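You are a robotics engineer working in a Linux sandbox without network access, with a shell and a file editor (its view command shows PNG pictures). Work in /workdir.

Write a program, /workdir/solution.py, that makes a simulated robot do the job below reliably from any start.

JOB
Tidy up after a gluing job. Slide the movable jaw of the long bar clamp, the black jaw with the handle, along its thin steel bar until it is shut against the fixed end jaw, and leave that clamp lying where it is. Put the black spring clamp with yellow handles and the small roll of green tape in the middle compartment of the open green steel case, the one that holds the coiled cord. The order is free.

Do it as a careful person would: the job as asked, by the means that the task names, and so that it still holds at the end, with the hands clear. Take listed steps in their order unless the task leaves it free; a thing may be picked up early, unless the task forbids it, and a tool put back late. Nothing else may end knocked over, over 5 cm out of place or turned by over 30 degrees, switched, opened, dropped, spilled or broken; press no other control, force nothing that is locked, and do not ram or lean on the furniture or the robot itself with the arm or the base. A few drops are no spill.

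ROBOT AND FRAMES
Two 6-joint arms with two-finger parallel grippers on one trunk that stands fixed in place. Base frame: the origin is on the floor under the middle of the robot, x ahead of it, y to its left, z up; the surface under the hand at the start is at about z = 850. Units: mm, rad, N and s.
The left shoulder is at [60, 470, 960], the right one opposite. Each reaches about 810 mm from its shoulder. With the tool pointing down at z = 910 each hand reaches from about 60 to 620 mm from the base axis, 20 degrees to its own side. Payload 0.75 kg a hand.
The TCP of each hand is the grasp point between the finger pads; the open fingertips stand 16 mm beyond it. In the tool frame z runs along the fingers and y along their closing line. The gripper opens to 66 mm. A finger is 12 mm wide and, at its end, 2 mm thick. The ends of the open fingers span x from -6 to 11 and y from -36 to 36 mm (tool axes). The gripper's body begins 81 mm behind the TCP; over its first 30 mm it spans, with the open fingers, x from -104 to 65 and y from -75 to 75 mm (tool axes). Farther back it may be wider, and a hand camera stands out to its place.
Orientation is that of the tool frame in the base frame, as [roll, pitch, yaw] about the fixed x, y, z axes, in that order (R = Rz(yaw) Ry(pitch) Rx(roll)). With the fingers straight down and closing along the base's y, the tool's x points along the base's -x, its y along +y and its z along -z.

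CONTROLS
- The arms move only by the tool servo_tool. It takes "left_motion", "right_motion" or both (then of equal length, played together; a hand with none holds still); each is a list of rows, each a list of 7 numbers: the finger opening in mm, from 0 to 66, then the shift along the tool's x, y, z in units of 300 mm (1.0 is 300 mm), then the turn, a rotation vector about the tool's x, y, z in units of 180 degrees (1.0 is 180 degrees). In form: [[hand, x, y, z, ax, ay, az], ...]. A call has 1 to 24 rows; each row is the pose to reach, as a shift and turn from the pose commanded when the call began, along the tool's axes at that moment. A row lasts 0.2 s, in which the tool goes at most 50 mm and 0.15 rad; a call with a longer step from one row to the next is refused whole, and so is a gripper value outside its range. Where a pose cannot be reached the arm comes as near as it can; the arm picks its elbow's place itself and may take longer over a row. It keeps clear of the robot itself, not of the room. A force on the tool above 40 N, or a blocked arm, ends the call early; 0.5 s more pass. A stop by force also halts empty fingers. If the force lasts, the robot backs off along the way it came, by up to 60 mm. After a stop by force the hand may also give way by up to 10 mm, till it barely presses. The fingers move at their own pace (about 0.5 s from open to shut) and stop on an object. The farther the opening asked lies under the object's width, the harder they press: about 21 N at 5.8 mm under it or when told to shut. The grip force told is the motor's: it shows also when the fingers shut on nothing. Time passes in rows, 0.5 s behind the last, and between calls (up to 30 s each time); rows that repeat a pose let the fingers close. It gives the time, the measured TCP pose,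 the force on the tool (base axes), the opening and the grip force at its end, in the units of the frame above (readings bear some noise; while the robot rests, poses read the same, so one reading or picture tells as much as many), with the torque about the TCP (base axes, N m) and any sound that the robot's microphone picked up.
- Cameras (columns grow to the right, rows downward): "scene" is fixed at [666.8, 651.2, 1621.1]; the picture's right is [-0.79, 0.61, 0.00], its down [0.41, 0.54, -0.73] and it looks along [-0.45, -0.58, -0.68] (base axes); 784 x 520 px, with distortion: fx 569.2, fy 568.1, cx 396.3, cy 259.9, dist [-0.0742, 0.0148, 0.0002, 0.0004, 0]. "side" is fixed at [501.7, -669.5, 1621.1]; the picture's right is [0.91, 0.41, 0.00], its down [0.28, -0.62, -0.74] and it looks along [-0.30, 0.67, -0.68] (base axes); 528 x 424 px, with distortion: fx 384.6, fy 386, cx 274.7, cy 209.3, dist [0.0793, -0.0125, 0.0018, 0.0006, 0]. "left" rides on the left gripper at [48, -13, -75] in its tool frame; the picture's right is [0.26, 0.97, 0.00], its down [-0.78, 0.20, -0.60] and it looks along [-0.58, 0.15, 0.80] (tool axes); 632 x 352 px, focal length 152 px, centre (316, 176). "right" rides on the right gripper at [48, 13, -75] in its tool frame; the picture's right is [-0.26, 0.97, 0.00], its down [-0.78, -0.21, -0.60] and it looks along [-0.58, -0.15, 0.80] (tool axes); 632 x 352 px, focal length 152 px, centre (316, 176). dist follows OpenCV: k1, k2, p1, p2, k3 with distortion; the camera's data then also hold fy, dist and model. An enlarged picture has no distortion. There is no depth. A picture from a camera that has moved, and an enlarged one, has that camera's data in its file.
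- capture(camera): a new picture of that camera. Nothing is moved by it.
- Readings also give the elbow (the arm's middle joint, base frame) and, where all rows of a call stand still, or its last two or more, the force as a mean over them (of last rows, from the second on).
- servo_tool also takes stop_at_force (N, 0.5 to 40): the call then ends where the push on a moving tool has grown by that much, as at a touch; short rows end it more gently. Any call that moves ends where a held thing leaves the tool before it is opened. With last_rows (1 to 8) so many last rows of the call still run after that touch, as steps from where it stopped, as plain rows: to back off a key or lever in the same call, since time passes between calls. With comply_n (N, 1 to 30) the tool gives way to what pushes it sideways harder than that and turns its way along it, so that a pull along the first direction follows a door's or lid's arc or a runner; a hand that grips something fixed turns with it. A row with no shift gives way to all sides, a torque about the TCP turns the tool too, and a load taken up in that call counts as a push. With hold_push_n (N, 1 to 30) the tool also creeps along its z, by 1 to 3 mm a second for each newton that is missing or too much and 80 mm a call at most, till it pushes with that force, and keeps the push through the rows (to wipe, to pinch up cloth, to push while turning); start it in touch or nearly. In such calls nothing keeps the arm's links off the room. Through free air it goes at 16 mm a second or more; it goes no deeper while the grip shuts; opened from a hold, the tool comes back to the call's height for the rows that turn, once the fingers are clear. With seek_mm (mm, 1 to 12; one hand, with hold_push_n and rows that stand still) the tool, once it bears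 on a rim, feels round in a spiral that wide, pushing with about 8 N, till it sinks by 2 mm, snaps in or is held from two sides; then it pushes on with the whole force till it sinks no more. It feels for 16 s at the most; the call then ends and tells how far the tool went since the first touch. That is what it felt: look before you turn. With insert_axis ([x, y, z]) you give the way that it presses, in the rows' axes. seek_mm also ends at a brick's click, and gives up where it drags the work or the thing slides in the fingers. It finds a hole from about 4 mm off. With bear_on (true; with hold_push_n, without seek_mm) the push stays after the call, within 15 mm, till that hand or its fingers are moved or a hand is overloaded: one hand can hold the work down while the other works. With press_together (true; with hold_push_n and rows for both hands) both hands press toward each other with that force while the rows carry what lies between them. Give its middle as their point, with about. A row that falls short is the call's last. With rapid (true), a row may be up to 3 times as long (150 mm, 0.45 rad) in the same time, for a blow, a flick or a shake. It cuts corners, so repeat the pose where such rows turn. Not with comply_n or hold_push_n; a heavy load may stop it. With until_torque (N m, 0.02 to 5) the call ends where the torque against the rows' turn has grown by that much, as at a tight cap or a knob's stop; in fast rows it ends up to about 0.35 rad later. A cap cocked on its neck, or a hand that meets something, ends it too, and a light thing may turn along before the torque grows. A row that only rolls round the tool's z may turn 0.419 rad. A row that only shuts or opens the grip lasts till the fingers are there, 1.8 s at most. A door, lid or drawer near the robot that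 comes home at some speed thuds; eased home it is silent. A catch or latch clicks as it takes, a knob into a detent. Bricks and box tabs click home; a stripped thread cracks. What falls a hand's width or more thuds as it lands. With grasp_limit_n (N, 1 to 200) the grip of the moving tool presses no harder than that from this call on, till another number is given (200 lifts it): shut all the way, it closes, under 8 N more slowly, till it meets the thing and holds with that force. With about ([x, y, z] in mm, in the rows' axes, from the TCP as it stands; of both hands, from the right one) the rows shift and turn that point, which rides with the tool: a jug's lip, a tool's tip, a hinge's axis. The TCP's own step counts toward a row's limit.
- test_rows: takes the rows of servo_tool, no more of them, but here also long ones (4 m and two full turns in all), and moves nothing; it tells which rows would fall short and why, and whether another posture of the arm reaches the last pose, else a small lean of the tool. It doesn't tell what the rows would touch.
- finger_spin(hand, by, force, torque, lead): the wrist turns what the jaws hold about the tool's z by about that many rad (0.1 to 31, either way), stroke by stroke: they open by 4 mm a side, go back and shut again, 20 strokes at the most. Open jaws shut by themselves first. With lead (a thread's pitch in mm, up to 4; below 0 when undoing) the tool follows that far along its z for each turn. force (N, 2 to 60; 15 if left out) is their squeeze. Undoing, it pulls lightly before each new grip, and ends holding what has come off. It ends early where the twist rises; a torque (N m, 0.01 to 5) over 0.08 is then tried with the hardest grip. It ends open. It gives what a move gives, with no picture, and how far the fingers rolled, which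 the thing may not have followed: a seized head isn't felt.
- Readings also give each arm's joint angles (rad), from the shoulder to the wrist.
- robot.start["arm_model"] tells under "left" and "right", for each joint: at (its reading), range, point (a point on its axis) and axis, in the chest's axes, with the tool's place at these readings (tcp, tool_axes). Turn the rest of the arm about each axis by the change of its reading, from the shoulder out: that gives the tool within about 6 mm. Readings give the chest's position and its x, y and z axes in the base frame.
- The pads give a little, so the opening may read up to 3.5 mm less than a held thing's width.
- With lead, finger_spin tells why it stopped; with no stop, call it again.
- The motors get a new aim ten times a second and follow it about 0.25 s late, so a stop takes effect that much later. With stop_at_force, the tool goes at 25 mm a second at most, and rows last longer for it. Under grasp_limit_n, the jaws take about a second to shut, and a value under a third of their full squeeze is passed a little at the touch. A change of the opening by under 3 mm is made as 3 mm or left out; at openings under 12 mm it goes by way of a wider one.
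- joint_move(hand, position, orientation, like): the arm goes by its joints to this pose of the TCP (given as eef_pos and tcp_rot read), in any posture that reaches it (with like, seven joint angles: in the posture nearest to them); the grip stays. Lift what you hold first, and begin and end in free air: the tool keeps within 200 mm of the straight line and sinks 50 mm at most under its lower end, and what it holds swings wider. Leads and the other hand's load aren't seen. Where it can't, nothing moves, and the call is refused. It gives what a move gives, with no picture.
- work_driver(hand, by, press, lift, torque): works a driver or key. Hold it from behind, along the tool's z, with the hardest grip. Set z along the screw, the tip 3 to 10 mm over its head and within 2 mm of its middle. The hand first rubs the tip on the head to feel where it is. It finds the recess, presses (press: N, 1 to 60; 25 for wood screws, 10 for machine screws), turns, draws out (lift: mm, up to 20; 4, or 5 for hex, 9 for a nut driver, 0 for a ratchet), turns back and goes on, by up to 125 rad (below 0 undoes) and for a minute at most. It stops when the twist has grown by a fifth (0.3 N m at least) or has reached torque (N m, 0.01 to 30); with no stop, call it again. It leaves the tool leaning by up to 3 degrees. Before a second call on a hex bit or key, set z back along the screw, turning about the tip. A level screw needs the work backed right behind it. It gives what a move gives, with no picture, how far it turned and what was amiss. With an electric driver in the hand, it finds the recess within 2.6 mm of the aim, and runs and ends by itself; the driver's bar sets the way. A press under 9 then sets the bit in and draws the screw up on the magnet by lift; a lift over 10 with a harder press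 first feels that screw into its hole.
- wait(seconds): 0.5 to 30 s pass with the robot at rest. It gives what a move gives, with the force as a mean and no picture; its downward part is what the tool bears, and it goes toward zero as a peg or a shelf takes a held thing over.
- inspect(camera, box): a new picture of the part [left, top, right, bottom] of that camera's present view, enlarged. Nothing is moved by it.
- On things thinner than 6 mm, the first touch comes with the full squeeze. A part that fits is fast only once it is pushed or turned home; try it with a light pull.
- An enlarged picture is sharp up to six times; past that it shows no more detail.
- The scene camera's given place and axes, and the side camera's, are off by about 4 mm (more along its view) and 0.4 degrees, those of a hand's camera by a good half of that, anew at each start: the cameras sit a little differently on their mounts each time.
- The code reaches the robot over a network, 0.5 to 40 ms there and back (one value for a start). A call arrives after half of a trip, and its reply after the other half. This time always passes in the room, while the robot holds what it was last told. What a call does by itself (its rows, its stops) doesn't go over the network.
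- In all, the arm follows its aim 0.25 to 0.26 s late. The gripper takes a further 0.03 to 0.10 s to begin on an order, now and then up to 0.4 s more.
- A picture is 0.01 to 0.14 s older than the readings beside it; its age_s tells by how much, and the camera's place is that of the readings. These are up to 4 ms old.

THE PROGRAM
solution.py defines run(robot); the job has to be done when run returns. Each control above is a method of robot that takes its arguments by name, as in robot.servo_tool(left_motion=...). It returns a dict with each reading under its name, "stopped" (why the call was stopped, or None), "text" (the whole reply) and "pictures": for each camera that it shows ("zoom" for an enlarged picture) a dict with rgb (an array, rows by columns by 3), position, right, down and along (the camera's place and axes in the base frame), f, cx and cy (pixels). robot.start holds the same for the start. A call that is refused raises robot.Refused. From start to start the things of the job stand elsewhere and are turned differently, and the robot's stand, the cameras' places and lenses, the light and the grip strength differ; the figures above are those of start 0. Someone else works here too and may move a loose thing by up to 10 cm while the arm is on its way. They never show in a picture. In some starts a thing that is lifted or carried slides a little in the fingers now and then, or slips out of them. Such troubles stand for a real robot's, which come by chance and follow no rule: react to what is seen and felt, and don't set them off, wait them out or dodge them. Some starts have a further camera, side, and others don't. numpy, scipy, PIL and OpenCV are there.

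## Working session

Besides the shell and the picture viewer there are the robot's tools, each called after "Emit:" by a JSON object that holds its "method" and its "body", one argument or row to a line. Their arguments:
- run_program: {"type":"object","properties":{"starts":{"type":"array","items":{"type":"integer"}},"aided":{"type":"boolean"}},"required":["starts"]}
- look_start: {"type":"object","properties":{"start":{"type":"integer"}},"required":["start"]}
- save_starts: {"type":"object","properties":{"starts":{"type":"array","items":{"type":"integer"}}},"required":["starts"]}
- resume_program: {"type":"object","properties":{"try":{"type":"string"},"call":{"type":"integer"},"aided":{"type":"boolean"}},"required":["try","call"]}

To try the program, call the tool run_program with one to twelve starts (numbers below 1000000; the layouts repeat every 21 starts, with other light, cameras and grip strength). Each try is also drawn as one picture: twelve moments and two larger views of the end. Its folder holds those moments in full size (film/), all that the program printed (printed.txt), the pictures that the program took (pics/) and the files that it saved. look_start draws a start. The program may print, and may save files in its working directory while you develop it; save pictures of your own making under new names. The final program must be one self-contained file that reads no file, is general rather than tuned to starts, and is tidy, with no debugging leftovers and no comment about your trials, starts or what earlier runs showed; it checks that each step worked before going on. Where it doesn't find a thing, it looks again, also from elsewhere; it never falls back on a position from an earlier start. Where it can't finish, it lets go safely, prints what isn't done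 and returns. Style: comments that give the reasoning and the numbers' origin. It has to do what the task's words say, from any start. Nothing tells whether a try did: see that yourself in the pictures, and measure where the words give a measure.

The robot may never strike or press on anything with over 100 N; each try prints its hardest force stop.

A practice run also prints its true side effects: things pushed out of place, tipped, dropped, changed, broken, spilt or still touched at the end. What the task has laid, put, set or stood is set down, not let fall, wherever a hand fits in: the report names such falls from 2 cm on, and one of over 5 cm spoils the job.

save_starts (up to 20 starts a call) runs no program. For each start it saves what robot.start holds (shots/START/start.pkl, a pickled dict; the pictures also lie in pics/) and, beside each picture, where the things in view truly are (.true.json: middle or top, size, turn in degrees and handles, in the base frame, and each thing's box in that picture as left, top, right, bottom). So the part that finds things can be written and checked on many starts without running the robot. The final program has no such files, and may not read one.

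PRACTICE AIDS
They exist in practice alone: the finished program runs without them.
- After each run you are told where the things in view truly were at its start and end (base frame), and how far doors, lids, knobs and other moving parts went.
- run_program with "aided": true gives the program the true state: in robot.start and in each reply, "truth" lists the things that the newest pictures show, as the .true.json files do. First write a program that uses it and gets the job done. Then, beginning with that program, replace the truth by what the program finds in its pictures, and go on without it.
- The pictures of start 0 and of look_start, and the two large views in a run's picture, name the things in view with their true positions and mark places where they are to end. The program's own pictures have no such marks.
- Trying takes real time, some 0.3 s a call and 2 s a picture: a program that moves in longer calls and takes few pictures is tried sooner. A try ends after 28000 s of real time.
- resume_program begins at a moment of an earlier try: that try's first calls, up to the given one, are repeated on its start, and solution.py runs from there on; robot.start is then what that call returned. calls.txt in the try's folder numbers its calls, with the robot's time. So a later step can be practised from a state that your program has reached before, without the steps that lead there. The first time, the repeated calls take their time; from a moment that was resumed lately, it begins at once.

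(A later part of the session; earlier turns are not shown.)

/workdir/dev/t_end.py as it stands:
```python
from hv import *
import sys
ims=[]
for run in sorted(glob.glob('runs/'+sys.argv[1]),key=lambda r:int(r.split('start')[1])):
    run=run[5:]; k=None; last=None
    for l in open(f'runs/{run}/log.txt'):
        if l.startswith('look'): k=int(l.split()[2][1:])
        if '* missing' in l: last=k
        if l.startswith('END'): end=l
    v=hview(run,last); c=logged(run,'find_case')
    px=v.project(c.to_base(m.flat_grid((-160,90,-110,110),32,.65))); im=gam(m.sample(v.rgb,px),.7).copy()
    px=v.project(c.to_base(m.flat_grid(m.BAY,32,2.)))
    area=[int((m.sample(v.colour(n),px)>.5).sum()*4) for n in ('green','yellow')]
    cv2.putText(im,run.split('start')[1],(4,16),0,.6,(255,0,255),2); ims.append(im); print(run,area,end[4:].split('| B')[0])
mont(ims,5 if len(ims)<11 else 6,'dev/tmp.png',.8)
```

Emit:
{"method": "run_program", "body": {
  "starts": [105,106,109,115,116,117,118,119,120,121,123,124],
  "aided": true
}}

```text
start 105: the program ran to its end; ended at 171 s after 167 calls; force stops 0; side effects: none; picture: runs/013_start105/film.png
truly, at the start (base frame, mm): bar clamp jaw middle [330.0, -299.0, 864.0], slid to 100.0 (shut -35.0, open 300.0); spring clamp middle [474.0, 34.0, 862.0], turned -110.0 degrees; steel case middle bay top [367.0, 355.0, 854.0], turned -90.0 degrees; insulating tape middle [351.0, 42.0, 859.0], turned -125.0 degrees; steel drill case latch middle [254.0, 200.0, 902.0], turned to 172.0 degrees (shut 0.0, open 172.0); square battery catch middle [332.0, 177.0, 883.0], turned to -0.0 degrees (shut 0.0, open 7.0); square battery middle [351.0, 216.0, 883.0], turned 90.0 degrees; steel case handle middle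 [229.0, 347.0, 897.0], turned to 28.2 degrees (shut 0.0, open 85.0); old cordless drill middle [456.0, 255.0, 883.0], turned 90.0 degrees; old cordless drill trigger middle [463.0, 254.0, 883.0], slid to -0.0 (shut 0.0, open 8.0); bar clamp middle [308.0, -284.0, 864.0], turned 0.0 degrees; box charger plug middle [445.0, 305.0, 871.0], turned -174.0 degrees; box charger cord middle [365.0, 375.0, 871.0]; sanding block middle [580.0, -150.0, 865.0], turned -10.0 degrees; steel drill case middle [406.0, 350.0, 896.0], turned -90.0 degrees; old cordless drill chuck middle [508.0, 362.0, 882.0], turned to 0.4 degrees (shut 0.0, open 360.0)
truly, at the end (base frame, mm): bar clamp jaw middle [329.0, -438.0, 864.0], slid to -35.0 (shut -35.0, open 300.0); spring clamp middle [352.0, 338.0, 882.0], turned -1.0 degrees; steel case middle bay top [367.0, 355.0, 854.0], turned -90.0 degrees; insulating tape middle [372.0, 392.0, 871.0], turned 17.0 degrees; steel drill case latch middle [254.0, 200.0, 902.0], turned to 172.0 degrees (shut 0.0, open 172.0); steel case handle middle [229.0, 347.0, 897.0], turned to 28.3 degrees (shut 0.0, open 85.0); square battery middle [351.0, 216.0, 883.0], turned 90.0 degrees; bar clamp middle [305.0, -288.0, 860.0], turned 1.0 degrees; box charger cord middle [365.0, 373.0, 870.0]; steel drill case latch middle [254.0, 500.0, 902.0], turned to 172.0 degrees (shut 0.0, open 172.0); steel drill case middle [406.0, 350.0, 896.0], turned -90.0 degrees; box charger plug middle [447.0, 306.0, 871.0], turned 56.0 degrees; old cordless drill trigger middle [463.0, 254.0, 883.0], slid to -0.0 (shut 0.0, open 8.0); old cordless drill middle [456.0, 255.0, 883.0], turned 90.0 degrees; box charger middle [387.0, 492.0, 903.0], turned -90.0 degrees
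truly, parts that move: bar clamp jaw slides from -35 (shut) to 300 (open) mm: 100 at the start, -35 to 100.2 on the way, -35 at the end; steel drill case latch turns from 0 (shut) to 172 (open) degrees: 172 at the start, 172 to 172 on the way, 172 at the end; square battery catch turns from 0 (shut) to 7 (open) degrees: -0 at the start, -0 to -0 on the way, -0 at the end; steel case handle turns from 0 (shut) to 85 (open) degrees: 28.2 at the start, 28.2 to 28.3 on the way, 28.3 at the end; old cordless drill trigger slides from 0 (shut) to 8 (open) mm: -0 at the start, -0 to -0 on the way, -0 at the end; old cordless drill chuck turns from 0 (shut) to 360 (open) degrees: 0.4 at the start, 0.4 to 0.4 on the way, 0.4 at the end; steel drill case latch turns from 0 (shut) to 172 (open) degrees: 172 at the start, 172 to 172 on the way, 172 at the end; steel drill case latch turns from 0 (shut) to 172 (open) degrees: 172 at the start, 172 to 172 on the way, 172 at the end

start 106: the program ran to its end; ended at 174 s after 158 calls; force stops 0; side effects: none; picture: runs/013_start106/film.png
truly, at the start (base frame, mm): bar clamp jaw middle [330.0, -249.0, 864.0], slid to 100.0 (shut -35.0, open 300.0); spring clamp middle [558.0, 96.0, 862.0], turned -74.0 degrees; steel case middle bay top [367.0, 405.0, 854.0], turned -90.0 degrees; insulating tape middle [387.0, 68.0, 859.0], turned 145.0 degrees; steel drill case latch middle [254.0, 250.0, 902.0], turned to 172.0 degrees (shut 0.0, open 172.0); square battery catch middle [332.0, 227.0, 883.0], turned to -0.0 degrees (shut 0.0, open 7.0); square battery middle [351.0, 266.0, 883.0], turned 90.0 degrees; old cordless drill middle [456.0, 305.0, 883.0], turned 90.0 degrees; old cordless drill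 trigger middle [463.0, 304.0, 883.0], slid to -0.0 (shut 0.0, open 8.0); steel case handle middle [229.0, 397.0, 897.0], turned to 28.2 degrees (shut 0.0, open 85.0); bar clamp middle [308.0, -234.0, 864.0], turned 0.0 degrees; box charger plug middle [445.0, 355.0, 871.0], turned -174.0 degrees; box charger cord middle [365.0, 425.0, 871.0]; sanding block middle [580.0, -100.0, 865.0], turned -10.0 degrees; steel drill case middle [406.0, 400.0, 896.0], turned -90.0 degrees; old cordless drill chuck middle [508.0, 412.0, 882.0], turned to 0.4 degrees (shut 0.0, open 360.0)
truly, at the end (base frame, mm): bar clamp jaw middle [333.0, -388.0, 864.0], slid to -35.0 (shut -35.0, open 300.0); spring clamp middle [347.0, 393.0, 882.0], turned -4.0 degrees; steel case middle bay top [367.0, 405.0, 854.0], turned -90.0 degrees; insulating tape middle [365.0, 441.0, 873.0], turned -43.0 degrees; steel drill case latch middle [254.0, 250.0, 902.0], turned to 172.0 degrees (shut 0.0, open 172.0); steel case handle middle [229.0, 397.0, 897.0], turned to 28.4 degrees (shut 0.0, open 85.0); square battery middle [351.0, 266.0, 883.0], turned 90.0 degrees; bar clamp middle [310.0, -238.0, 860.0], turned 0.0 degrees; box charger cord middle [367.0, 427.0, 869.0]; box charger plug middle [446.0, 355.0, 871.0], turned -170.0 degrees; old cordless drill trigger middle [463.0, 304.0, 883.0], slid to -0.0 (shut 0.0, open 8.0); steel drill case middle [406.0, 400.0, 896.0], turned -90.0 degrees; old cordless drill middle [456.0, 305.0, 883.0], turned 90.0 degrees; box charger middle [387.0, 542.0, 903.0], turned -90.0 degrees
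truly, parts that move: bar clamp jaw slides from -35 (shut) to 300 (open) mm: 100 at the start, -35 to 100.1 on the way, -35 at the end; steel drill case latch turns from 0 (shut) to 172 (open) degrees: 172 at the start, 172 to 172 on the way, 172 at the end; square battery catch turns from 0 (shut) to 7 (open) degrees: -0 at the start, -0 to -0 on the way, -0 at the end; old cordless drill trigger slides from 0 (shut) to 8 (open) mm: -0 at the start, -0 to -0 on the way, -0 at the end; steel case handle turns from 0 (shut) to 85 (open) degrees: 28.2 at the start, 28.2 to 28.4 on the way, 28.4 at the end; old cordless drill chuck turns from 0 (shut) to 360 (open) degrees: 0.4 at the start, 0.4 to 0.4 on the way, 0.4 at the end; steel drill case latch turns from 0 (shut) to 172 (open) degrees: 172 at the start, 172 to 172 on the way, 172 at the end; steel drill case latch turns from 0 (shut) to 172 (open) degrees: 172 at the start, 172 to 172 on the way, 172 at the end
Trying again: the tape lies elsewhere now.

start 109: the program ran to its end; ended at 184 s after 169 calls; force stops 0; side effects: none; picture: runs/013_start109/film.png
truly, at the start (base frame, mm): bar clamp jaw middle [380.0, -299.0, 864.0], slid to 100.0 (shut -35.0, open 300.0); spring clamp middle [548.0, -32.0, 862.0], turned 180.0 degrees; steel case middle bay top [417.0, 355.0, 854.0], turned -90.0 degrees; insulating tape middle [433.0, 77.0, 859.0], turned -145.0 degrees; steel drill case latch middle [304.0, 200.0, 902.0], turned to 172.0 degrees (shut 0.0, open 172.0); square battery middle [401.0, 216.0, 883.0], turned 90.0 degrees; bar clamp middle [358.0, -284.0, 864.0], turned 0.0 degrees; steel case handle middle [279.0, 347.0, 897.0], turned to 28.2 degrees (shut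 0.0, open 85.0); old cordless drill middle [506.0, 255.0, 883.0], turned 90.0 degrees; old cordless drill trigger middle [513.0, 254.0, 883.0], slid to -0.0 (shut 0.0, open 8.0); box charger plug middle [495.0, 305.0, 871.0], turned -174.0 degrees; sanding block middle [630.0, -150.0, 865.0], turned -10.0 degrees; box charger cord middle [415.0, 375.0, 871.0]; steel drill case middle [456.0, 350.0, 896.0], turned -90.0 degrees
truly, at the end (base frame, mm): bar clamp jaw middle [380.0, -437.0, 864.0], slid to -35.0 (shut -35.0, open 300.0); spring clamp middle [400.0, 343.0, 883.0], turned -3.0 degrees; steel case middle bay top [417.0, 355.0, 854.0], turned -90.0 degrees; insulating tape middle [425.0, 397.0, 872.0], turned -6.0 degrees; steel case handle middle [279.0, 347.0, 897.0], turned to 28.4 degrees (shut 0.0, open 85.0); square battery middle [401.0, 216.0, 883.0], turned 90.0 degrees; bar clamp middle [355.0, -287.0, 860.0], turned 1.0 degrees; box charger cord middle [416.0, 373.0, 868.0]; steel drill case middle [456.0, 350.0, 896.0], turned -90.0 degrees; box charger plug middle [497.0, 304.0, 871.0], turned -175.0 degrees; old cordless drill trigger middle [513.0, 254.0, 883.0], slid to -0.0 (shut 0.0, open 8.0); box charger middle [437.0, 492.0, 903.0], turned -90.0 degrees; old cordless drill middle [506.0, 255.0, 883.0], turned 90.0 degrees
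truly, parts that move: bar clamp jaw slides from -35 (shut) to 300 (open) mm: 100 at the start, -35 to 100.1 on the way, -35 at the end; steel drill case latch turns from 0 (shut) to 172 (open) degrees: 172 at the start, 172 to 172 on the way, 172 at the end; steel case handle turns from 0 (shut) to 85 (open) degrees: 28.2 at the start, 28.2 to 28.4 on the way, 28.4 at the end; old cordless drill trigger slides from 0 (shut) to 8 (open) mm: -0 at the start, -0 to -0 on the way, -0 at the end; steel drill case latch turns from 0 (shut) to 172 (open) degrees: 172 at the start, 172 to 172 on the way, 172 at the end; steel drill case latch turns from 0 (shut) to 172 (open) degrees: 172 at the start, 172 to 172 on the way, 172 at the end; old cordless drill chuck turns from 0 (shut) to 360 (open) degrees: 0.4 at the start, 0.4 to 0.4 on the way, 0.4 at the end; steel drill case lid turns from 0 (shut) to 121 (open) degrees: 121 at the start, 121 to 121 on the way, 121 at the end
Trying again: the tape lies elsewhere now.

start 115: the program ran to its end; ended at 157 s after 148 calls; force stops 0; side effects: none; picture: runs/013_start115/film.png
truly, at the start (base frame, mm): bar clamp jaw middle [330.0, -300.0, 864.0], slid to 100.0 (shut -35.0, open 300.0); spring clamp middle [466.0, 31.0, 862.0], turned -56.0 degrees; steel case middle bay top [367.0, 355.0, 854.0], turned -90.0 degrees; insulating tape middle [347.0, 79.0, 859.0], turned -2.0 degrees; steel drill case latch middle [254.0, 200.0, 902.0], turned to 172.0 degrees (shut 0.0, open 172.0); square battery catch middle [332.0, 177.0, 883.0], turned to -0.0 degrees (shut 0.0, open 7.0); square battery middle [351.0, 216.0, 883.0], turned 90.0 degrees; old cordless drill middle [456.0, 255.0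, 883.0], turned 90.0 degrees; old cordless drill trigger middle [463.0, 254.0, 883.0], slid to -0.0 (shut 0.0, open 8.0); steel case handle middle [229.0, 347.0, 897.0], turned to 28.2 degrees (shut 0.0, open 85.0); bar clamp middle [308.0, -284.0, 864.0], turned 0.0 degrees; box charger plug middle [446.0, 305.0, 871.0], turned -174.0 degrees; sanding block middle [580.0, -150.0, 865.0], turned -10.0 degrees; box charger cord middle [365.0, 375.0, 871.0]; steel drill case middle [406.0, 350.0, 896.0], turned -90.0 degrees; old cordless drill chuck middle [508.0, 362.0, 882.0], turned to 0.4 degrees (shut 0.0, open 360.0)
truly, at the end (base frame, mm): bar clamp jaw middle [330.0, -438.0, 864.0], slid to -35.0 (shut -35.0, open 300.0); spring clamp middle [351.0, 347.0, 893.0], turned 0.0 degrees; steel case middle bay top [367.0, 355.0, 854.0], turned -90.0 degrees; insulating tape middle [377.0, 398.0, 872.0], turned 142.0 degrees; steel drill case latch middle [254.0, 200.0, 902.0], turned to 172.0 degrees (shut 0.0, open 172.0); steel case handle middle [229.0, 347.0, 897.0], turned to 28.5 degrees (shut 0.0, open 85.0); square battery middle [351.0, 216.0, 883.0], turned 90.0 degrees; bar clamp middle [304.0, -287.0, 860.0], turned 1.0 degrees; box charger cord middle [366.0, 375.0, 869.0]; steel drill case middle [406.0, 350.0, 896.0], turned -90.0 degrees; box charger plug middle [446.0, 305.0, 871.0], turned -49.0 degrees; old cordless drill trigger middle [463.0, 254.0, 883.0], slid to -0.0 (shut 0.0, open 8.0); old cordless drill middle [456.0, 255.0, 883.0], turned 90.0 degrees; box charger middle [388.0, 492.0, 903.0], turned -90.0 degrees
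truly, parts that move: bar clamp jaw slides from -35 (shut) to 300 (open) mm: 100 at the start, -35 to 100.1 on the way, -35 at the end; steel drill case latch turns from 0 (shut) to 172 (open) degrees: 172 at the start, 172 to 172 on the way, 172 at the end; square battery catch turns from 0 (shut) to 7 (open) degrees: -0 at the start, -0 to -0 on the way, -0 at the end; old cordless drill trigger slides from 0 (shut) to 8 (open) mm: -0 at the start, -0 to -0 on the way, -0 at the end; steel case handle turns from 0 (shut) to 85 (open) degrees: 28.2 at the start, 28.2 to 28.5 on the way, 28.5 at the end; old cordless drill chuck turns from 0 (shut) to 360 (open) degrees: 0.4 at the start, 0.4 to 0.4 on the way, 0.4 at the end; steel drill case latch turns from 0 (shut) to 172 (open) degrees: 172 at the start, 172 to 172 on the way, 172 at the end; steel drill case latch turns from 0 (shut) to 172 (open) degrees: 172 at the start, 172 to 172 on the way, 172 at the end

start 116: the program ran to its end; ended at 163 s after 148 calls; force stops 0; side effects: none; picture: runs/013_start116/film.png
truly, at the start (base frame, mm): bar clamp jaw middle [330.0, -300.0, 864.0], slid to 100.0 (shut -35.0, open 300.0); spring clamp middle [453.0, 4.0, 862.0], turned -136.0 degrees; steel case middle bay top [367.0, 355.0, 854.0], turned -90.0 degrees; insulating tape middle [286.0, 100.0, 859.0], turned 86.0 degrees; steel drill case latch middle [254.0, 200.0, 902.0], turned to 172.0 degrees (shut 0.0, open 172.0); square battery catch middle [332.0, 177.0, 883.0], turned to -0.0 degrees (shut 0.0, open 7.0); square battery middle [351.0, 216.0, 883.0], turned 90.0 degrees; old cordless drill middle [456.0, 255.0, 883.0], turned 90.0 degrees; steel case handle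 middle [229.0, 347.0, 897.0], turned to 28.2 degrees (shut 0.0, open 85.0); old cordless drill trigger middle [463.0, 254.0, 883.0], slid to -0.0 (shut 0.0, open 8.0); bar clamp middle [308.0, -284.0, 864.0], turned 0.0 degrees; box charger plug middle [446.0, 305.0, 871.0], turned -174.0 degrees; box charger cord middle [365.0, 375.0, 871.0]; steel drill case middle [406.0, 350.0, 896.0], turned -90.0 degrees; sanding block middle [580.0, -150.0, 865.0], turned -10.0 degrees; old cordless drill chuck middle [508.0, 362.0, 882.0], turned to 0.4 degrees (shut 0.0, open 360.0)
truly, at the end (base frame, mm): bar clamp jaw middle [330.0, -436.0, 864.0], slid to -35.0 (shut -35.0, open 300.0); spring clamp middle [357.0, 340.0, 877.0], turned 1.0 degrees; steel case middle bay top [367.0, 355.0, 854.0], turned -90.0 degrees; insulating tape middle [374.0, 393.0, 871.0], turned 110.0 degrees; steel drill case latch middle [254.0, 200.0, 902.0], turned to 172.0 degrees (shut 0.0, open 172.0); steel case handle middle [229.0, 347.0, 897.0], turned to 28.6 degrees (shut 0.0, open 85.0); square battery middle [351.0, 216.0, 883.0], turned 90.0 degrees; box charger cord middle [365.0, 371.0, 869.0]; bar clamp middle [307.0, -286.0, 860.0], turned 0.0 degrees; steel drill case middle [406.0, 350.0, 896.0], turned -90.0 degrees; box charger plug middle [448.0, 292.0, 871.0], turned 142.0 degrees; old cordless drill trigger middle [463.0, 254.0, 883.0], slid to -0.0 (shut 0.0, open 8.0); box charger middle [388.0, 492.0, 903.0], turned -90.0 degrees; old cordless drill middle [456.0, 255.0, 883.0], turned 90.0 degrees
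truly, parts that move: bar clamp jaw slides from -35 (shut) to 300 (open) mm: 100 at the start, -35 to 100.1 on the way, -35 at the end; steel drill case latch turns from 0 (shut) to 172 (open) degrees: 172 at the start, 172 to 172 on the way, 172 at the end; square battery catch turns from 0 (shut) to 7 (open) degrees: -0 at the start, -0 to -0 on the way, -0 at the end; steel case handle turns from 0 (shut) to 85 (open) degrees: 28.2 at the start, 28.2 to 28.6 on the way, 28.6 at the end; old cordless drill trigger slides from 0 (shut) to 8 (open) mm: -0 at the start, -0 to -0 on the way, -0 at the end; old cordless drill chuck turns from 0 (shut) to 360 (open) degrees: 0.4 at the start, 0.4 to 0.4 on the way, 0.4 at the end; steel drill case latch turns from 0 (shut) to 172 (open) degrees: 172 at the start, 172 to 172 on the way, 172 at the end; steel drill case latch turns from 0 (shut) to 172 (open) degrees: 172 at the start, 172 to 172 on the way, 172 at the end

start 117: the program ran to its end; ended at 176 s after 161 calls; force stops 0; side effects: none; picture: runs/013_start117/film.png
truly, at the start (base frame, mm): bar clamp jaw middle [380.0, -250.0, 864.0], slid to 100.0 (shut -35.0, open 300.0); spring clamp middle [563.0, 59.0, 862.0], turned 126.0 degrees; steel case middle bay top [417.0, 405.0, 854.0], turned -90.0 degrees; insulating tape middle [446.0, 8.0, 859.0], turned -175.0 degrees; steel drill case latch middle [304.0, 250.0, 902.0], turned to 172.0 degrees (shut 0.0, open 172.0); square battery catch middle [382.0, 227.0, 883.0], turned to -0.0 degrees (shut 0.0, open 7.0); square battery middle [401.0, 266.0, 883.0], turned 90.0 degrees; steel case handle middle [279.0, 397.0, 897.0], turned to 28.2 degrees (shut 0.0, open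 85.0); bar clamp middle [358.0, -234.0, 864.0], turned 0.0 degrees; old cordless drill middle [506.0, 305.0, 883.0], turned 90.0 degrees; old cordless drill trigger middle [513.0, 304.0, 883.0], slid to -0.0 (shut 0.0, open 8.0); box charger plug middle [496.0, 355.0, 871.0], turned -174.0 degrees; box charger cord middle [415.0, 425.0, 871.0]; steel drill case middle [456.0, 400.0, 896.0], turned -90.0 degrees; sanding block middle [630.0, -100.0, 865.0], turned -10.0 degrees
truly, at the end (base frame, mm): bar clamp jaw middle [378.0, -388.0, 864.0], slid to -35.0 (shut -35.0, open 300.0); spring clamp middle [403.0, 391.0, 893.0], turned -2.0 degrees; steel case middle bay top [417.0, 405.0, 854.0], turned -90.0 degrees; insulating tape middle [425.0, 442.0, 879.0], turned 7.0 degrees; steel drill case latch middle [304.0, 250.0, 902.0], turned to 172.0 degrees (shut 0.0, open 172.0); steel case handle middle [279.0, 397.0, 897.0], turned to 28.3 degrees (shut 0.0, open 85.0); square battery middle [401.0, 266.0, 883.0], turned 90.0 degrees; bar clamp middle [355.0, -237.0, 860.0], turned 0.0 degrees; box charger cord middle [416.0, 425.0, 869.0]; box charger plug middle [497.0, 355.0, 871.0], turned -36.0 degrees; old cordless drill trigger middle [513.0, 304.0, 883.0], slid to -0.0 (shut 0.0, open 8.0); steel drill case middle [456.0, 400.0, 896.0], turned -90.0 degrees; old cordless drill middle [506.0, 305.0, 883.0], turned 90.0 degrees
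truly, parts that move: bar clamp jaw slides from -35 (shut) to 300 (open) mm: 100 at the start, -35 to 100.1 on the way, -35 at the end; steel drill case latch turns from 0 (shut) to 172 (open) degrees: 172 at the start, 172 to 172 on the way, 172 at the end; square battery catch turns from 0 (shut) to 7 (open) degrees: -0 at the start, -0 to -0 on the way, -0 at the end; steel case handle turns from 0 (shut) to 85 (open) degrees: 28.2 at the start, 28.2 to 28.3 on the way, 28.3 at the end; old cordless drill trigger slides from 0 (shut) to 8 (open) mm: -0 at the start, -0 to -0 on the way, -0 at the end; steel drill case latch turns from 0 (shut) to 172 (open) degrees: 172 at the start, 172 to 172 on the way, 172 at the end; steel drill case latch turns from 0 (shut) to 172 (open) degrees: 172 at the start, 172 to 172 on the way, 172 at the end; old cordless drill chuck turns from 0 (shut) to 360 (open) degrees: 0.4 at the start, 0.4 to 0.4 on the way, 0.4 at the end

start 118: the program ran to its end; ended at 169 s after 148 calls; force stops 0; side effects: none; picture: runs/013_start118/film.png
truly, at the start (base frame, mm): bar clamp jaw middle [380.0, -250.0, 864.0], slid to 100.0 (shut -35.0, open 300.0); spring clamp middle [526.0, 38.0, 862.0], turned 122.0 degrees; steel case middle bay top [417.0, 405.0, 854.0], turned -90.0 degrees; insulating tape middle [344.0, 93.0, 859.0], turned 1.0 degrees; steel drill case latch middle [304.0, 250.0, 902.0], turned to 172.0 degrees (shut 0.0, open 172.0); square battery catch middle [382.0, 227.0, 883.0], turned to -0.0 degrees (shut 0.0, open 7.0); bar clamp middle [358.0, -234.0, 864.0], turned 0.0 degrees; square battery middle [401.0, 266.0, 883.0], turned 90.0 degrees; steel case handle middle [279.0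, 397.0, 897.0], turned to 28.2 degrees (shut 0.0, open 85.0); old cordless drill middle [506.0, 305.0, 883.0], turned 90.0 degrees; old cordless drill trigger middle [513.0, 304.0, 883.0], slid to -0.0 (shut 0.0, open 8.0); sanding block middle [630.0, -100.0, 865.0], turned -10.0 degrees; box charger plug middle [496.0, 355.0, 871.0], turned -174.0 degrees; box charger cord middle [415.0, 425.0, 871.0]
truly, at the end (base frame, mm): bar clamp jaw middle [378.0, -387.0, 864.0], slid to -35.0 (shut -35.0, open 300.0); spring clamp middle [401.0, 398.0, 894.0], turned -1.0 degrees; steel case middle bay top [417.0, 405.0, 854.0], turned -90.0 degrees; insulating tape middle [427.0, 446.0, 873.0], turned 138.0 degrees; steel case handle middle [279.0, 397.0, 897.0], turned to 28.3 degrees (shut 0.0, open 85.0); square battery middle [401.0, 266.0, 883.0], turned 90.0 degrees; bar clamp middle [356.0, -236.0, 860.0], turned 0.0 degrees; box charger cord middle [417.0, 424.0, 869.0]; steel drill case middle [456.0, 400.0, 896.0], turned -90.0 degrees; box charger plug middle [498.0, 354.0, 871.0], turned -59.0 degrees; old cordless drill trigger middle [513.0, 304.0, 883.0], slid to -0.0 (shut 0.0, open 8.0); old cordless drill middle [506.0, 305.0, 883.0], turned 90.0 degrees
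truly, parts that move: bar clamp jaw slides from -35 (shut) to 300 (open) mm: 100 at the start, -35 to 100 on the way, -35 at the end; steel drill case latch turns from 0 (shut) to 172 (open) degrees: 172 at the start, 172 to 172 on the way, 172 at the end; square battery catch turns from 0 (shut) to 7 (open) degrees: -0 at the start, -0 to -0 on the way, -0 at the end; steel case handle turns from 0 (shut) to 85 (open) degrees: 28.2 at the start, 28.2 to 28.3 on the way, 28.3 at the end; old cordless drill trigger slides from 0 (shut) to 8 (open) mm: -0 at the start, -0 to -0 on the way, -0 at the end; steel drill case latch turns from 0 (shut) to 172 (open) degrees: 172 at the start, 172 to 172 on the way, 172 at the end; steel drill case latch turns from 0 (shut) to 172 (open) degrees: 172 at the start, 172 to 172 on the way, 172 at the end; old cordless drill chuck turns from 0 (shut) to 360 (open) degrees: 0.4 at the start, 0.4 to 0.4 on the way, 0.4 at the end

start 119: the program ran to its end; ended at 177 s after 162 calls; force stops 0; side effects: none; picture: runs/013_start119/film.png
truly, at the start (base frame, mm): bar clamp jaw middle [330.0, -299.0, 864.0], slid to 100.0 (shut -35.0, open 300.0); spring clamp middle [480.0, 15.0, 862.0], turned -98.0 degrees; steel case middle bay top [367.0, 355.0, 854.0], turned -90.0 degrees; insulating tape middle [289.0, 84.0, 859.0], turned -88.0 degrees; steel drill case latch middle [254.0, 200.0, 902.0], turned to 172.0 degrees (shut 0.0, open 172.0); square battery catch middle [332.0, 177.0, 883.0], turned to -0.0 degrees (shut 0.0, open 7.0); square battery middle [351.0, 216.0, 883.0], turned 90.0 degrees; old cordless drill middle [456.0, 255.0, 883.0], turned 90.0 degrees; old cordless drill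 trigger middle [463.0, 254.0, 883.0], slid to -0.0 (shut 0.0, open 8.0); steel case handle middle [229.0, 347.0, 897.0], turned to 28.2 degrees (shut 0.0, open 85.0); bar clamp middle [308.0, -284.0, 864.0], turned 0.0 degrees; box charger plug middle [445.0, 305.0, 871.0], turned -174.0 degrees; sanding block middle [580.0, -150.0, 865.0], turned -10.0 degrees; box charger cord middle [365.0, 375.0, 871.0]; steel drill case middle [406.0, 350.0, 896.0], turned -90.0 degrees; old cordless drill chuck middle [508.0, 362.0, 882.0], turned to 0.4 degrees (shut 0.0, open 360.0)
truly, at the end (base frame, mm): bar clamp jaw middle [330.0, -437.0, 864.0], slid to -35.0 (shut -35.0, open 300.0); spring clamp middle [346.0, 345.0, 878.0], turned 1.0 degrees; steel case middle bay top [367.0, 355.0, 854.0], turned -90.0 degrees; insulating tape middle [370.0, 398.0, 873.0], turned -88.0 degrees; steel drill case latch middle [254.0, 200.0, 902.0], turned to 172.0 degrees (shut 0.0, open 172.0); steel case handle middle [229.0, 347.0, 897.0], turned to 28.3 degrees (shut 0.0, open 85.0); square battery middle [351.0, 216.0, 883.0], turned 90.0 degrees; bar clamp middle [307.0, -287.0, 860.0], turned 1.0 degrees; box charger cord middle [364.0, 375.0, 870.0]; steel drill case middle [406.0, 350.0, 896.0], turned -90.0 degrees; box charger plug middle [445.0, 305.0, 871.0], turned 170.0 degrees; old cordless drill trigger middle [463.0, 254.0, 883.0], slid to -0.0 (shut 0.0, open 8.0); old cordless drill middle [456.0, 255.0, 883.0], turned 90.0 degrees; box charger middle [387.0, 492.0, 903.0], turned -90.0 degrees; old cordless drill chuck middle [508.0, 362.0, 882.0], turned to 0.4 degrees (shut 0.0, open 360.0)
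truly, parts that move: bar clamp jaw slides from -35 (shut) to 300 (open) mm: 100 at the start, -35 to 100.1 on the way, -35 at the end; steel drill case latch turns from 0 (shut) to 172 (open) degrees: 172 at the start, 172 to 172 on the way, 172 at the end; square battery catch turns from 0 (shut) to 7 (open) degrees: -0 at the start, -0 to -0 on the way, -0 at the end; old cordless drill trigger slides from 0 (shut) to 8 (open) mm: -0 at the start, -0 to -0 on the way, -0 at the end; steel case handle turns from 0 (shut) to 85 (open) degrees: 28.2 at the start, 28.2 to 28.3 on the way, 28.3 at the end; old cordless drill chuck turns from 0 (shut) to 360 (open) degrees: 0.4 at the start, 0.4 to 0.4 on the way, 0.4 at the end; steel drill case latch turns from 0 (shut) to 172 (open) degrees: 172 at the start, 172 to 172 on the way, 172 at the end; steel drill case latch turns from 0 (shut) to 172 (open) degrees: 172 at the start, 172 to 172 on the way, 172 at the end
Trying again: the tape lies elsewhere now.

start 120: the program ran to its end; ended at 138 s after 128 calls; force stops 0; side effects: none; picture: runs/013_start120/film.png
truly, at the start (base frame, mm): bar clamp jaw middle [330.0, -249.0, 864.0], slid to 100.0 (shut -35.0, open 300.0); spring clamp middle [522.0, 99.0, 862.0], turned -90.0 degrees; steel case middle bay top [367.0, 405.0, 854.0], turned -90.0 degrees; insulating tape middle [437.0, 37.0, 859.0], turned 38.0 degrees; steel drill case latch middle [254.0, 250.0, 902.0], turned to 172.0 degrees (shut 0.0, open 172.0); square battery catch middle [332.0, 227.0, 883.0], turned to -0.0 degrees (shut 0.0, open 7.0); square battery middle [351.0, 266.0, 883.0], turned 90.0 degrees; old cordless drill middle [456.0, 305.0, 883.0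], turned 90.0 degrees; old cordless drill trigger middle [463.0, 304.0, 883.0], slid to -0.0 (shut 0.0, open 8.0); steel case handle middle [229.0, 397.0, 897.0], turned to 28.2 degrees (shut 0.0, open 85.0); box charger plug middle [445.0, 355.0, 871.0], turned -174.0 degrees; bar clamp middle [308.0, -234.0, 864.0], turned 0.0 degrees; box charger cord middle [365.0, 425.0, 871.0]; steel drill case middle [406.0, 400.0, 896.0], turned -90.0 degrees; old cordless drill chuck middle [508.0, 412.0, 882.0], turned to 0.4 degrees (shut 0.0, open 360.0); steel drill case lid middle [634.0, 400.0, 1060.0], turned to 121.0 degrees (shut 0.0, open 121.0)
truly, at the end (base frame, mm): bar clamp jaw middle [328.0, -386.0, 864.0], slid to -35.0 (shut -35.0, open 300.0); spring clamp middle [348.0, 398.0, 885.0], turned -3.0 degrees; steel case middle bay top [367.0, 405.0, 854.0], turned -90.0 degrees; insulating tape middle [374.0, 454.0, 876.0], turned -169.0 degrees; steel drill case latch middle [254.0, 250.0, 902.0], turned to 172.0 degrees (shut 0.0, open 172.0); steel case handle middle [229.0, 397.0, 897.0], turned to 28.4 degrees (shut 0.0, open 85.0); square battery middle [351.0, 266.0, 883.0], turned 90.0 degrees; bar clamp middle [306.0, -236.0, 860.0], turned 0.0 degrees; box charger cord middle [369.0, 426.0, 869.0]; box charger plug middle [446.0, 355.0, 871.0], turned -168.0 degrees; steel drill case middle [406.0, 400.0, 896.0], turned -90.0 degrees; old cordless drill trigger middle [463.0, 304.0, 883.0], slid to -0.0 (shut 0.0, open 8.0); old cordless drill middle [456.0, 305.0, 883.0], turned 90.0 degrees; box charger middle [387.0, 542.0, 903.0], turned -90.0 degrees
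truly, parts that move: bar clamp jaw slides from -35 (shut) to 300 (open) mm: 100 at the start, -35 to 100 on the way, -35 at the end; steel drill case latch turns from 0 (shut) to 172 (open) degrees: 172 at the start, 172 to 172 on the way, 172 at the end; square battery catch turns from 0 (shut) to 7 (open) degrees: -0 at the start, -0 to -0 on the way, -0 at the end; old cordless drill trigger slides from 0 (shut) to 8 (open) mm: -0 at the start, -0 to -0 on the way, -0 at the end; steel case handle turns from 0 (shut) to 85 (open) degrees: 28.2 at the start, 28.2 to 28.4 on the way, 28.4 at the end; old cordless drill chuck turns from 0 (shut) to 360 (open) degrees: 0.4 at the start, 0.4 to 0.4 on the way, 0.4 at the end; steel drill case lid turns from 0 (shut) to 121 (open) degrees: 121 at the start, 121 to 121 on the way, 121 at the end; steel drill case latch turns from 0 (shut) to 172 (open) degrees: 172 at the start, 172 to 172 on the way, 172 at the end

start 121: the program ran to its end; ended at 162 s after 149 calls; force stops 0; side effects: none; picture: runs/013_start121/film.png
truly, at the start (base frame, mm): bar clamp jaw middle [330.0, -300.0, 864.0], slid to 100.0 (shut -35.0, open 300.0); spring clamp middle [538.0, 41.0, 862.0], turned -53.0 degrees; steel case middle bay top [367.0, 355.0, 854.0], turned -90.0 degrees; insulating tape middle [360.0, 27.0, 859.0], turned -1.0 degrees; steel drill case latch middle [254.0, 200.0, 902.0], turned to 172.0 degrees (shut 0.0, open 172.0); square battery catch middle [332.0, 177.0, 883.0], turned to -0.0 degrees (shut 0.0, open 7.0); square battery middle [351.0, 216.0, 883.0], turned 90.0 degrees; steel case handle middle [229.0, 347.0, 897.0], turned to 28.2 degrees (shut 0.0, open 85.0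); old cordless drill middle [456.0, 255.0, 883.0], turned 90.0 degrees; old cordless drill trigger middle [463.0, 254.0, 883.0], slid to -0.0 (shut 0.0, open 8.0); box charger plug middle [446.0, 305.0, 871.0], turned -174.0 degrees; bar clamp middle [308.0, -284.0, 864.0], turned 0.0 degrees; box charger cord middle [365.0, 375.0, 871.0]; steel drill case middle [406.0, 350.0, 896.0], turned -90.0 degrees; sanding block middle [580.0, -150.0, 865.0], turned -10.0 degrees; old cordless drill chuck middle [508.0, 362.0, 882.0], turned to 0.4 degrees (shut 0.0, open 360.0)
truly, at the end (base frame, mm): bar clamp jaw middle [329.0, -437.0, 864.0], slid to -35.0 (shut -35.0, open 300.0); spring clamp middle [350.0, 348.0, 894.0], turned -3.0 degrees; steel case middle bay top [367.0, 355.0, 854.0], turned -90.0 degrees; insulating tape middle [377.0, 398.0, 872.0], turned 140.0 degrees; steel drill case latch middle [254.0, 200.0, 902.0], turned to 172.0 degrees (shut 0.0, open 172.0); steel case handle middle [229.0, 347.0, 897.0], turned to 28.4 degrees (shut 0.0, open 85.0); square battery middle [351.0, 216.0, 883.0], turned 90.0 degrees; bar clamp middle [305.0, -287.0, 860.0], turned 0.0 degrees; box charger cord middle [366.0, 376.0, 869.0]; steel drill case middle [406.0, 350.0, 896.0], turned -90.0 degrees; box charger plug middle [446.0, 305.0, 871.0], turned -54.0 degrees; old cordless drill trigger middle [463.0, 254.0, 883.0], slid to -0.0 (shut 0.0, open 8.0); old cordless drill middle [456.0, 255.0, 883.0], turned 90.0 degrees; box charger middle [388.0, 492.0, 903.0], turned -90.0 degrees
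truly, parts that move: bar clamp jaw slides from -35 (shut) to 300 (open) mm: 100 at the start, -35 to 100 on the way, -35 at the end; steel drill case latch turns from 0 (shut) to 172 (open) degrees: 172 at the start, 172 to 172 on the way, 172 at the end; square battery catch turns from 0 (shut) to 7 (open) degrees: -0 at the start, -0 to -0 on the way, -0 at the end; steel case handle turns from 0 (shut) to 85 (open) degrees: 28.2 at the start, 28.2 to 28.4 on the way, 28.4 at the end; old cordless drill trigger slides from 0 (shut) to 8 (open) mm: -0 at the start, -0 to -0 on the way, -0 at the end; old cordless drill chuck turns from 0 (shut) to 360 (open) degrees: 0.4 at the start, 0.4 to 0.4 on the way, 0.4 at the end; steel drill case latch turns from 0 (shut) to 172 (open) degrees: 172 at the start, 172 to 172 on the way, 172 at the end; steel drill case latch turns from 0 (shut) to 172 (open) degrees: 172 at the start, 172 to 172 on the way, 172 at the end

start 123: the program ran to its end; ended at 169 s after 164 calls; force stops 0; side effects: none; picture: runs/013_start123/film.png
truly, at the start (base frame, mm): bar clamp jaw middle [380.0, -250.0, 864.0], slid to 100.0 (shut -35.0, open 300.0); spring clamp middle [572.0, 52.0, 862.0], turned -26.0 degrees; steel case middle bay top [417.0, 405.0, 854.0], turned -90.0 degrees; insulating tape middle [418.0, 87.0, 859.0], turned -95.0 degrees; steel drill case latch middle [304.0, 250.0, 902.0], turned to 172.0 degrees (shut 0.0, open 172.0); square battery catch middle [382.0, 227.0, 883.0], turned to -0.0 degrees (shut 0.0, open 7.0); square battery middle [401.0, 266.0, 883.0], turned 90.0 degrees; steel case handle middle [279.0, 397.0, 897.0], turned to 28.2 degrees (shut 0.0, open 85.0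); bar clamp middle [358.0, -234.0, 864.0], turned 0.0 degrees; old cordless drill middle [506.0, 305.0, 883.0], turned 90.0 degrees; old cordless drill trigger middle [513.0, 304.0, 883.0], slid to -0.0 (shut 0.0, open 8.0); box charger plug middle [496.0, 355.0, 871.0], turned -174.0 degrees; box charger cord middle [415.0, 425.0, 871.0]
truly, at the end (base frame, mm): bar clamp jaw middle [380.0, -388.0, 864.0], slid to -35.0 (shut -35.0, open 300.0); spring clamp middle [403.0, 391.0, 894.0], turned -5.0 degrees; steel case middle bay top [417.0, 405.0, 854.0], turned -90.0 degrees; insulating tape middle [422.0, 448.0, 872.0], turned 50.0 degrees; steel drill case latch middle [304.0, 250.0, 902.0], turned to 172.0 degrees (shut 0.0, open 172.0); steel case handle middle [279.0, 397.0, 897.0], turned to 28.3 degrees (shut 0.0, open 85.0); square battery catch middle [382.0, 227.0, 883.0], turned to -0.0 degrees (shut 0.0, open 7.0); square battery middle [401.0, 266.0, 883.0], turned 90.0 degrees; bar clamp middle [357.0, -237.0, 860.0], turned 0.0 degrees; box charger cord middle [416.0, 422.0, 869.0]; box charger plug middle [497.0, 354.0, 871.0], turned -36.0 degrees; steel drill case middle [456.0, 400.0, 896.0], turned -90.0 degrees; old cordless drill trigger middle [513.0, 304.0, 883.0], slid to -0.0 (shut 0.0, open 8.0); old cordless drill middle [506.0, 305.0, 883.0], turned 90.0 degrees
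truly, parts that move: bar clamp jaw slides from -35 (shut) to 300 (open) mm: 100 at the start, -35 to 100.1 on the way, -35 at the end; steel drill case latch turns from 0 (shut) to 172 (open) degrees: 172 at the start, 172 to 172 on the way, 172 at the end; square battery catch turns from 0 (shut) to 7 (open) degrees: -0 at the start, -0 to -0 on the way, -0 at the end; steel case handle turns from 0 (shut) to 85 (open) degrees: 28.2 at the start, 28.2 to 28.3 on the way, 28.3 at the end; old cordless drill trigger slides from 0 (shut) to 8 (open) mm: -0 at the start, -0 to -0 on the way, -0 at the end; steel drill case latch turns from 0 (shut) to 172 (open) degrees: 172 at the start, 172 to 172 on the way, 172 at the end; steel drill case latch turns from 0 (shut) to 172 (open) degrees: 172 at the start, 172 to 172 on the way, 172 at the end; old cordless drill chuck turns from 0 (shut) to 360 (open) degrees: 0.4 at the start, 0.4 to 0.4 on the way, 0.4 at the end

start 124: the program ran to its end; ended at 175 s after 155 calls; force stops 0; side effects: none; picture: runs/013_start124/film.png
truly, at the start (base frame, mm): bar clamp jaw middle [330.0, -249.0, 864.0], slid to 100.0 (shut -35.0, open 300.0); spring clamp middle [503.0, 37.0, 862.0], turned -73.0 degrees; steel case middle bay top [367.0, 405.0, 854.0], turned -90.0 degrees; insulating tape middle [299.0, 37.0, 859.0], turned 55.0 degrees; steel drill case latch middle [254.0, 250.0, 902.0], turned to 172.0 degrees (shut 0.0, open 172.0); square battery catch middle [332.0, 227.0, 883.0], turned to -0.0 degrees (shut 0.0, open 7.0); square battery middle [351.0, 266.0, 883.0], turned 90.0 degrees; bar clamp middle [308.0, -234.0, 864.0], turned 0.0 degrees; old cordless drill middle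 [456.0, 305.0, 883.0], turned 90.0 degrees; old cordless drill trigger middle [463.0, 304.0, 883.0], slid to -0.0 (shut 0.0, open 8.0); steel case handle middle [229.0, 397.0, 897.0], turned to 28.2 degrees (shut 0.0, open 85.0); sanding block middle [580.0, -100.0, 865.0], turned -10.0 degrees; box charger plug middle [445.0, 355.0, 871.0], turned -174.0 degrees; box charger cord middle [365.0, 425.0, 871.0]; steel drill case middle [406.0, 400.0, 896.0], turned -90.0 degrees
truly, at the end (base frame, mm): bar clamp jaw middle [330.0, -388.0, 864.0], slid to -35.0 (shut -35.0, open 300.0); spring clamp middle [359.0, 399.0, 883.0], turned -5.0 degrees; steel case middle bay top [367.0, 405.0, 854.0], turned -90.0 degrees; insulating tape middle [373.0, 445.0, 872.0], turned -166.0 degrees; steel drill case latch middle [254.0, 250.0, 902.0], turned to 172.0 degrees (shut 0.0, open 172.0); steel case handle middle [229.0, 397.0, 897.0], turned to 28.3 degrees (shut 0.0, open 85.0); square battery middle [351.0, 266.0, 883.0], turned 90.0 degrees; bar clamp middle [307.0, -238.0, 860.0], turned 0.0 degrees; box charger cord middle [365.0, 423.0, 870.0]; box charger plug middle [447.0, 354.0, 871.0], turned -47.0 degrees; old cordless drill trigger middle [463.0, 304.0, 883.0], slid to -0.0 (shut 0.0, open 8.0); steel drill case middle [406.0, 400.0, 896.0], turned -90.0 degrees; old cordless drill middle [456.0, 305.0, 883.0], turned 90.0 degrees; box charger middle [387.0, 542.0, 903.0], turned -90.0 degrees
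truly, parts that move: bar clamp jaw slides from -35 (shut) to 300 (open) mm: 100 at the start, -35 to 100 on the way, -35 at the end; steel drill case latch turns from 0 (shut) to 172 (open) degrees: 172 at the start, 172 to 172 on the way, 172 at the end; square battery catch turns from 0 (shut) to 7 (open) degrees: -0 at the start, -0 to -0 on the way, -0 at the end; old cordless drill trigger slides from 0 (shut) to 8 (open) mm: -0 at the start, -0 to -0 on the way, -0 at the end; steel case handle turns from 0 (shut) to 85 (open) degrees: 28.2 at the start, 28.2 to 28.3 on the way, 28.3 at the end; steel drill case latch turns from 0 (shut) to 172 (open) degrees: 172 at the start, 172 to 172 on the way, 172 at the end; steel drill case latch turns from 0 (shut) to 172 (open) degrees: 172 at the start, 172 to 172 on the way, 172 at the end; old cordless drill chuck turns from 0 (shut) to 360 (open) degrees: 0.4 at the start, 0.4 to 0.4 on the way, 0.4 at the end
Trying again: the tape lies elsewhere now.
```

```bash
cd /workdir && python3 dev/t_end.py '013*'; s=116; n=$(grep -n "\* put left spring" runs/013_start$s/log.txt | tail -1 | cut -d: -f1); sed -n "$((n-22)),$((n))p" runs/013_start$s/log.txt | grep -v "^look" | sed 's/by \[[^]]*\] //; s/q7.*//' | cut -c1-150 | tail -12; grep truth runs/013_start116/log.txt | sed 's/.*| P/P/' | tr '\n' ';'
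```

```text
013_start105 [2256, 1372] T 372,392,871 y17.0 t6 | S 352,338,882 y-1.0 t14 
013_start106 [2436, 1968] T 365,441,873 y-43.0 t20 | S 347,393,882 y-4.0 t15 
013_start109 [2324, 2048] T 425,397,872 y-6.0 t5 | S 400,343,883 y-3.0 t17 
013_start115 [2208, 1832] T 377,398,872 y142.0 t8 | S 351,347,893 y0.0 t19 
013_start116 [2232, 1800] T 374,393,871 y110.0 t5 | S 357,340,877 y1.0 t7 
013_start117 [2400, 1904] T 425,442,879 y7.0 t29 | S 403,391,893 y-2.0 t19 
013_start118 [2112, 1628] T 427,446,873 y138.0 t7 | S 401,398,894 y-1.0 t21 
013_start119 [2560, 1552] T 370,398,873 y-88.0 t10 | S 346,345,878 y1.0 t10 
013_start120 [2328, 1880] T 374,454,876 y-169.0 t6 | S 348,398,885 y-3.0 t19 
013_start121 [2268, 2036] T 377,398,872 y140.0 t8 | S 350,348,894 y-3.0 t20 
013_start123 [2172, 1564] T 422,448,872 y50.0 t8 | S 403,391,894 y-5.0 t21 
013_start124 [2080, 1204] T 373,445,872 y-166.0 t8 | S 359,399,883 y-5.0 t14 
mv l t=101.9 to [[387.5 335.8 947. ] yaw 1 lean [0.2 0.2]] err [ 0.6 -1.2 -1.2] 0.2d F [ 0.2 -1.6  4.6] w 56.7 
mv l t=102.8 to [[387.3 335.8 933.8] yaw 1 lean [0.2 0.2]] err [ 0.5 -1.   0.7] 0.4d F [ 0.  -1.4  5.1] w 56.7 
mv l t=103.7 to [[387.1 335.8 922.5] yaw 1 lean [0.2 0.2]] err [-0.6  0.6  1.2] 0.2d F [1.4 0.6 7.2] w 56.7 
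mv l t=104.4 to [[387.1 335.8 920.8] yaw 1 lean [0.2 0.2]] err [0.1 0.3 0.9] 0.4d F [0.7 1.1 8.6] w 56.7 
mv l t=105.5 to [[373.8 318.3 920.8] yaw 1 lean [0.2 0.2]] err [ 1.3  1.3 -3.9] 0.5d F [4.3 0.2 5.5] w 56.7 
mv l t=106.5 to [[374.6 319.2 905. ] yaw 1 lean [0.2 0.2]] err [-0.3 -0.5  5.5] 0.1d F [ 1.5 -1.  18.5] w 56.7 
grip l 68.7 -> 64.9 0.0 [[375.6 321.7 909. ] yaw 1 lean [ 0.1 -0.4]]
mv l t=108.7 to [[375.6 321.6 952. ] yaw 1 lean [ 0.1 -0.4]] err [ -4.9  -1.3 -17.6] 2.2d F [ 1.4  0.8 -9.2] w 65.9 
mv l t=109.6 to [[375.6 321.6 952. ] yaw 1 lean [ 0.1 -0.4]] err [-1.2 -1.7  0.8] 0.4d F [ 0.2 -3.2 -9.5] w 65.9 
  * release left -> None 0.0s
    truth T 374,393,871 y110.0 t5 | S 357,340,877 y1.0 t7 | B 308,-284,864 y0.0 t90 | J 330,-300,864 n100.0 | P 448,292,871 y142.0 t90
  * put left spring clamp G([[ 9.2 -0.6 20.8] yaw 0 lean [0.2 0.2]] o66 w54) P(364.6,318.3,0.3d,g0.0,z862) -> None 0.2s
P 446,305,871 y-174.0 t90;P 446,305,871 y-174.0 t90;P 446,305,871 y-174.0 t90;P 446,305,871 y-174.0 t90;P 446,305,871 y-174.0 t90;P 446,305,871 y-174.0 t90;P 448,292,871 y142.0 t90;P 448,292,871 y142.0 t90;P 448,292,871 y142.0 t90;P 448,292,871 y142.0 t90;P 448,292,871 y142.0 t90;P 448,292,871 y142.0 t90;P 448,292,871 y142.0 t90;P 448,292,871 y142.0 t90;
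```

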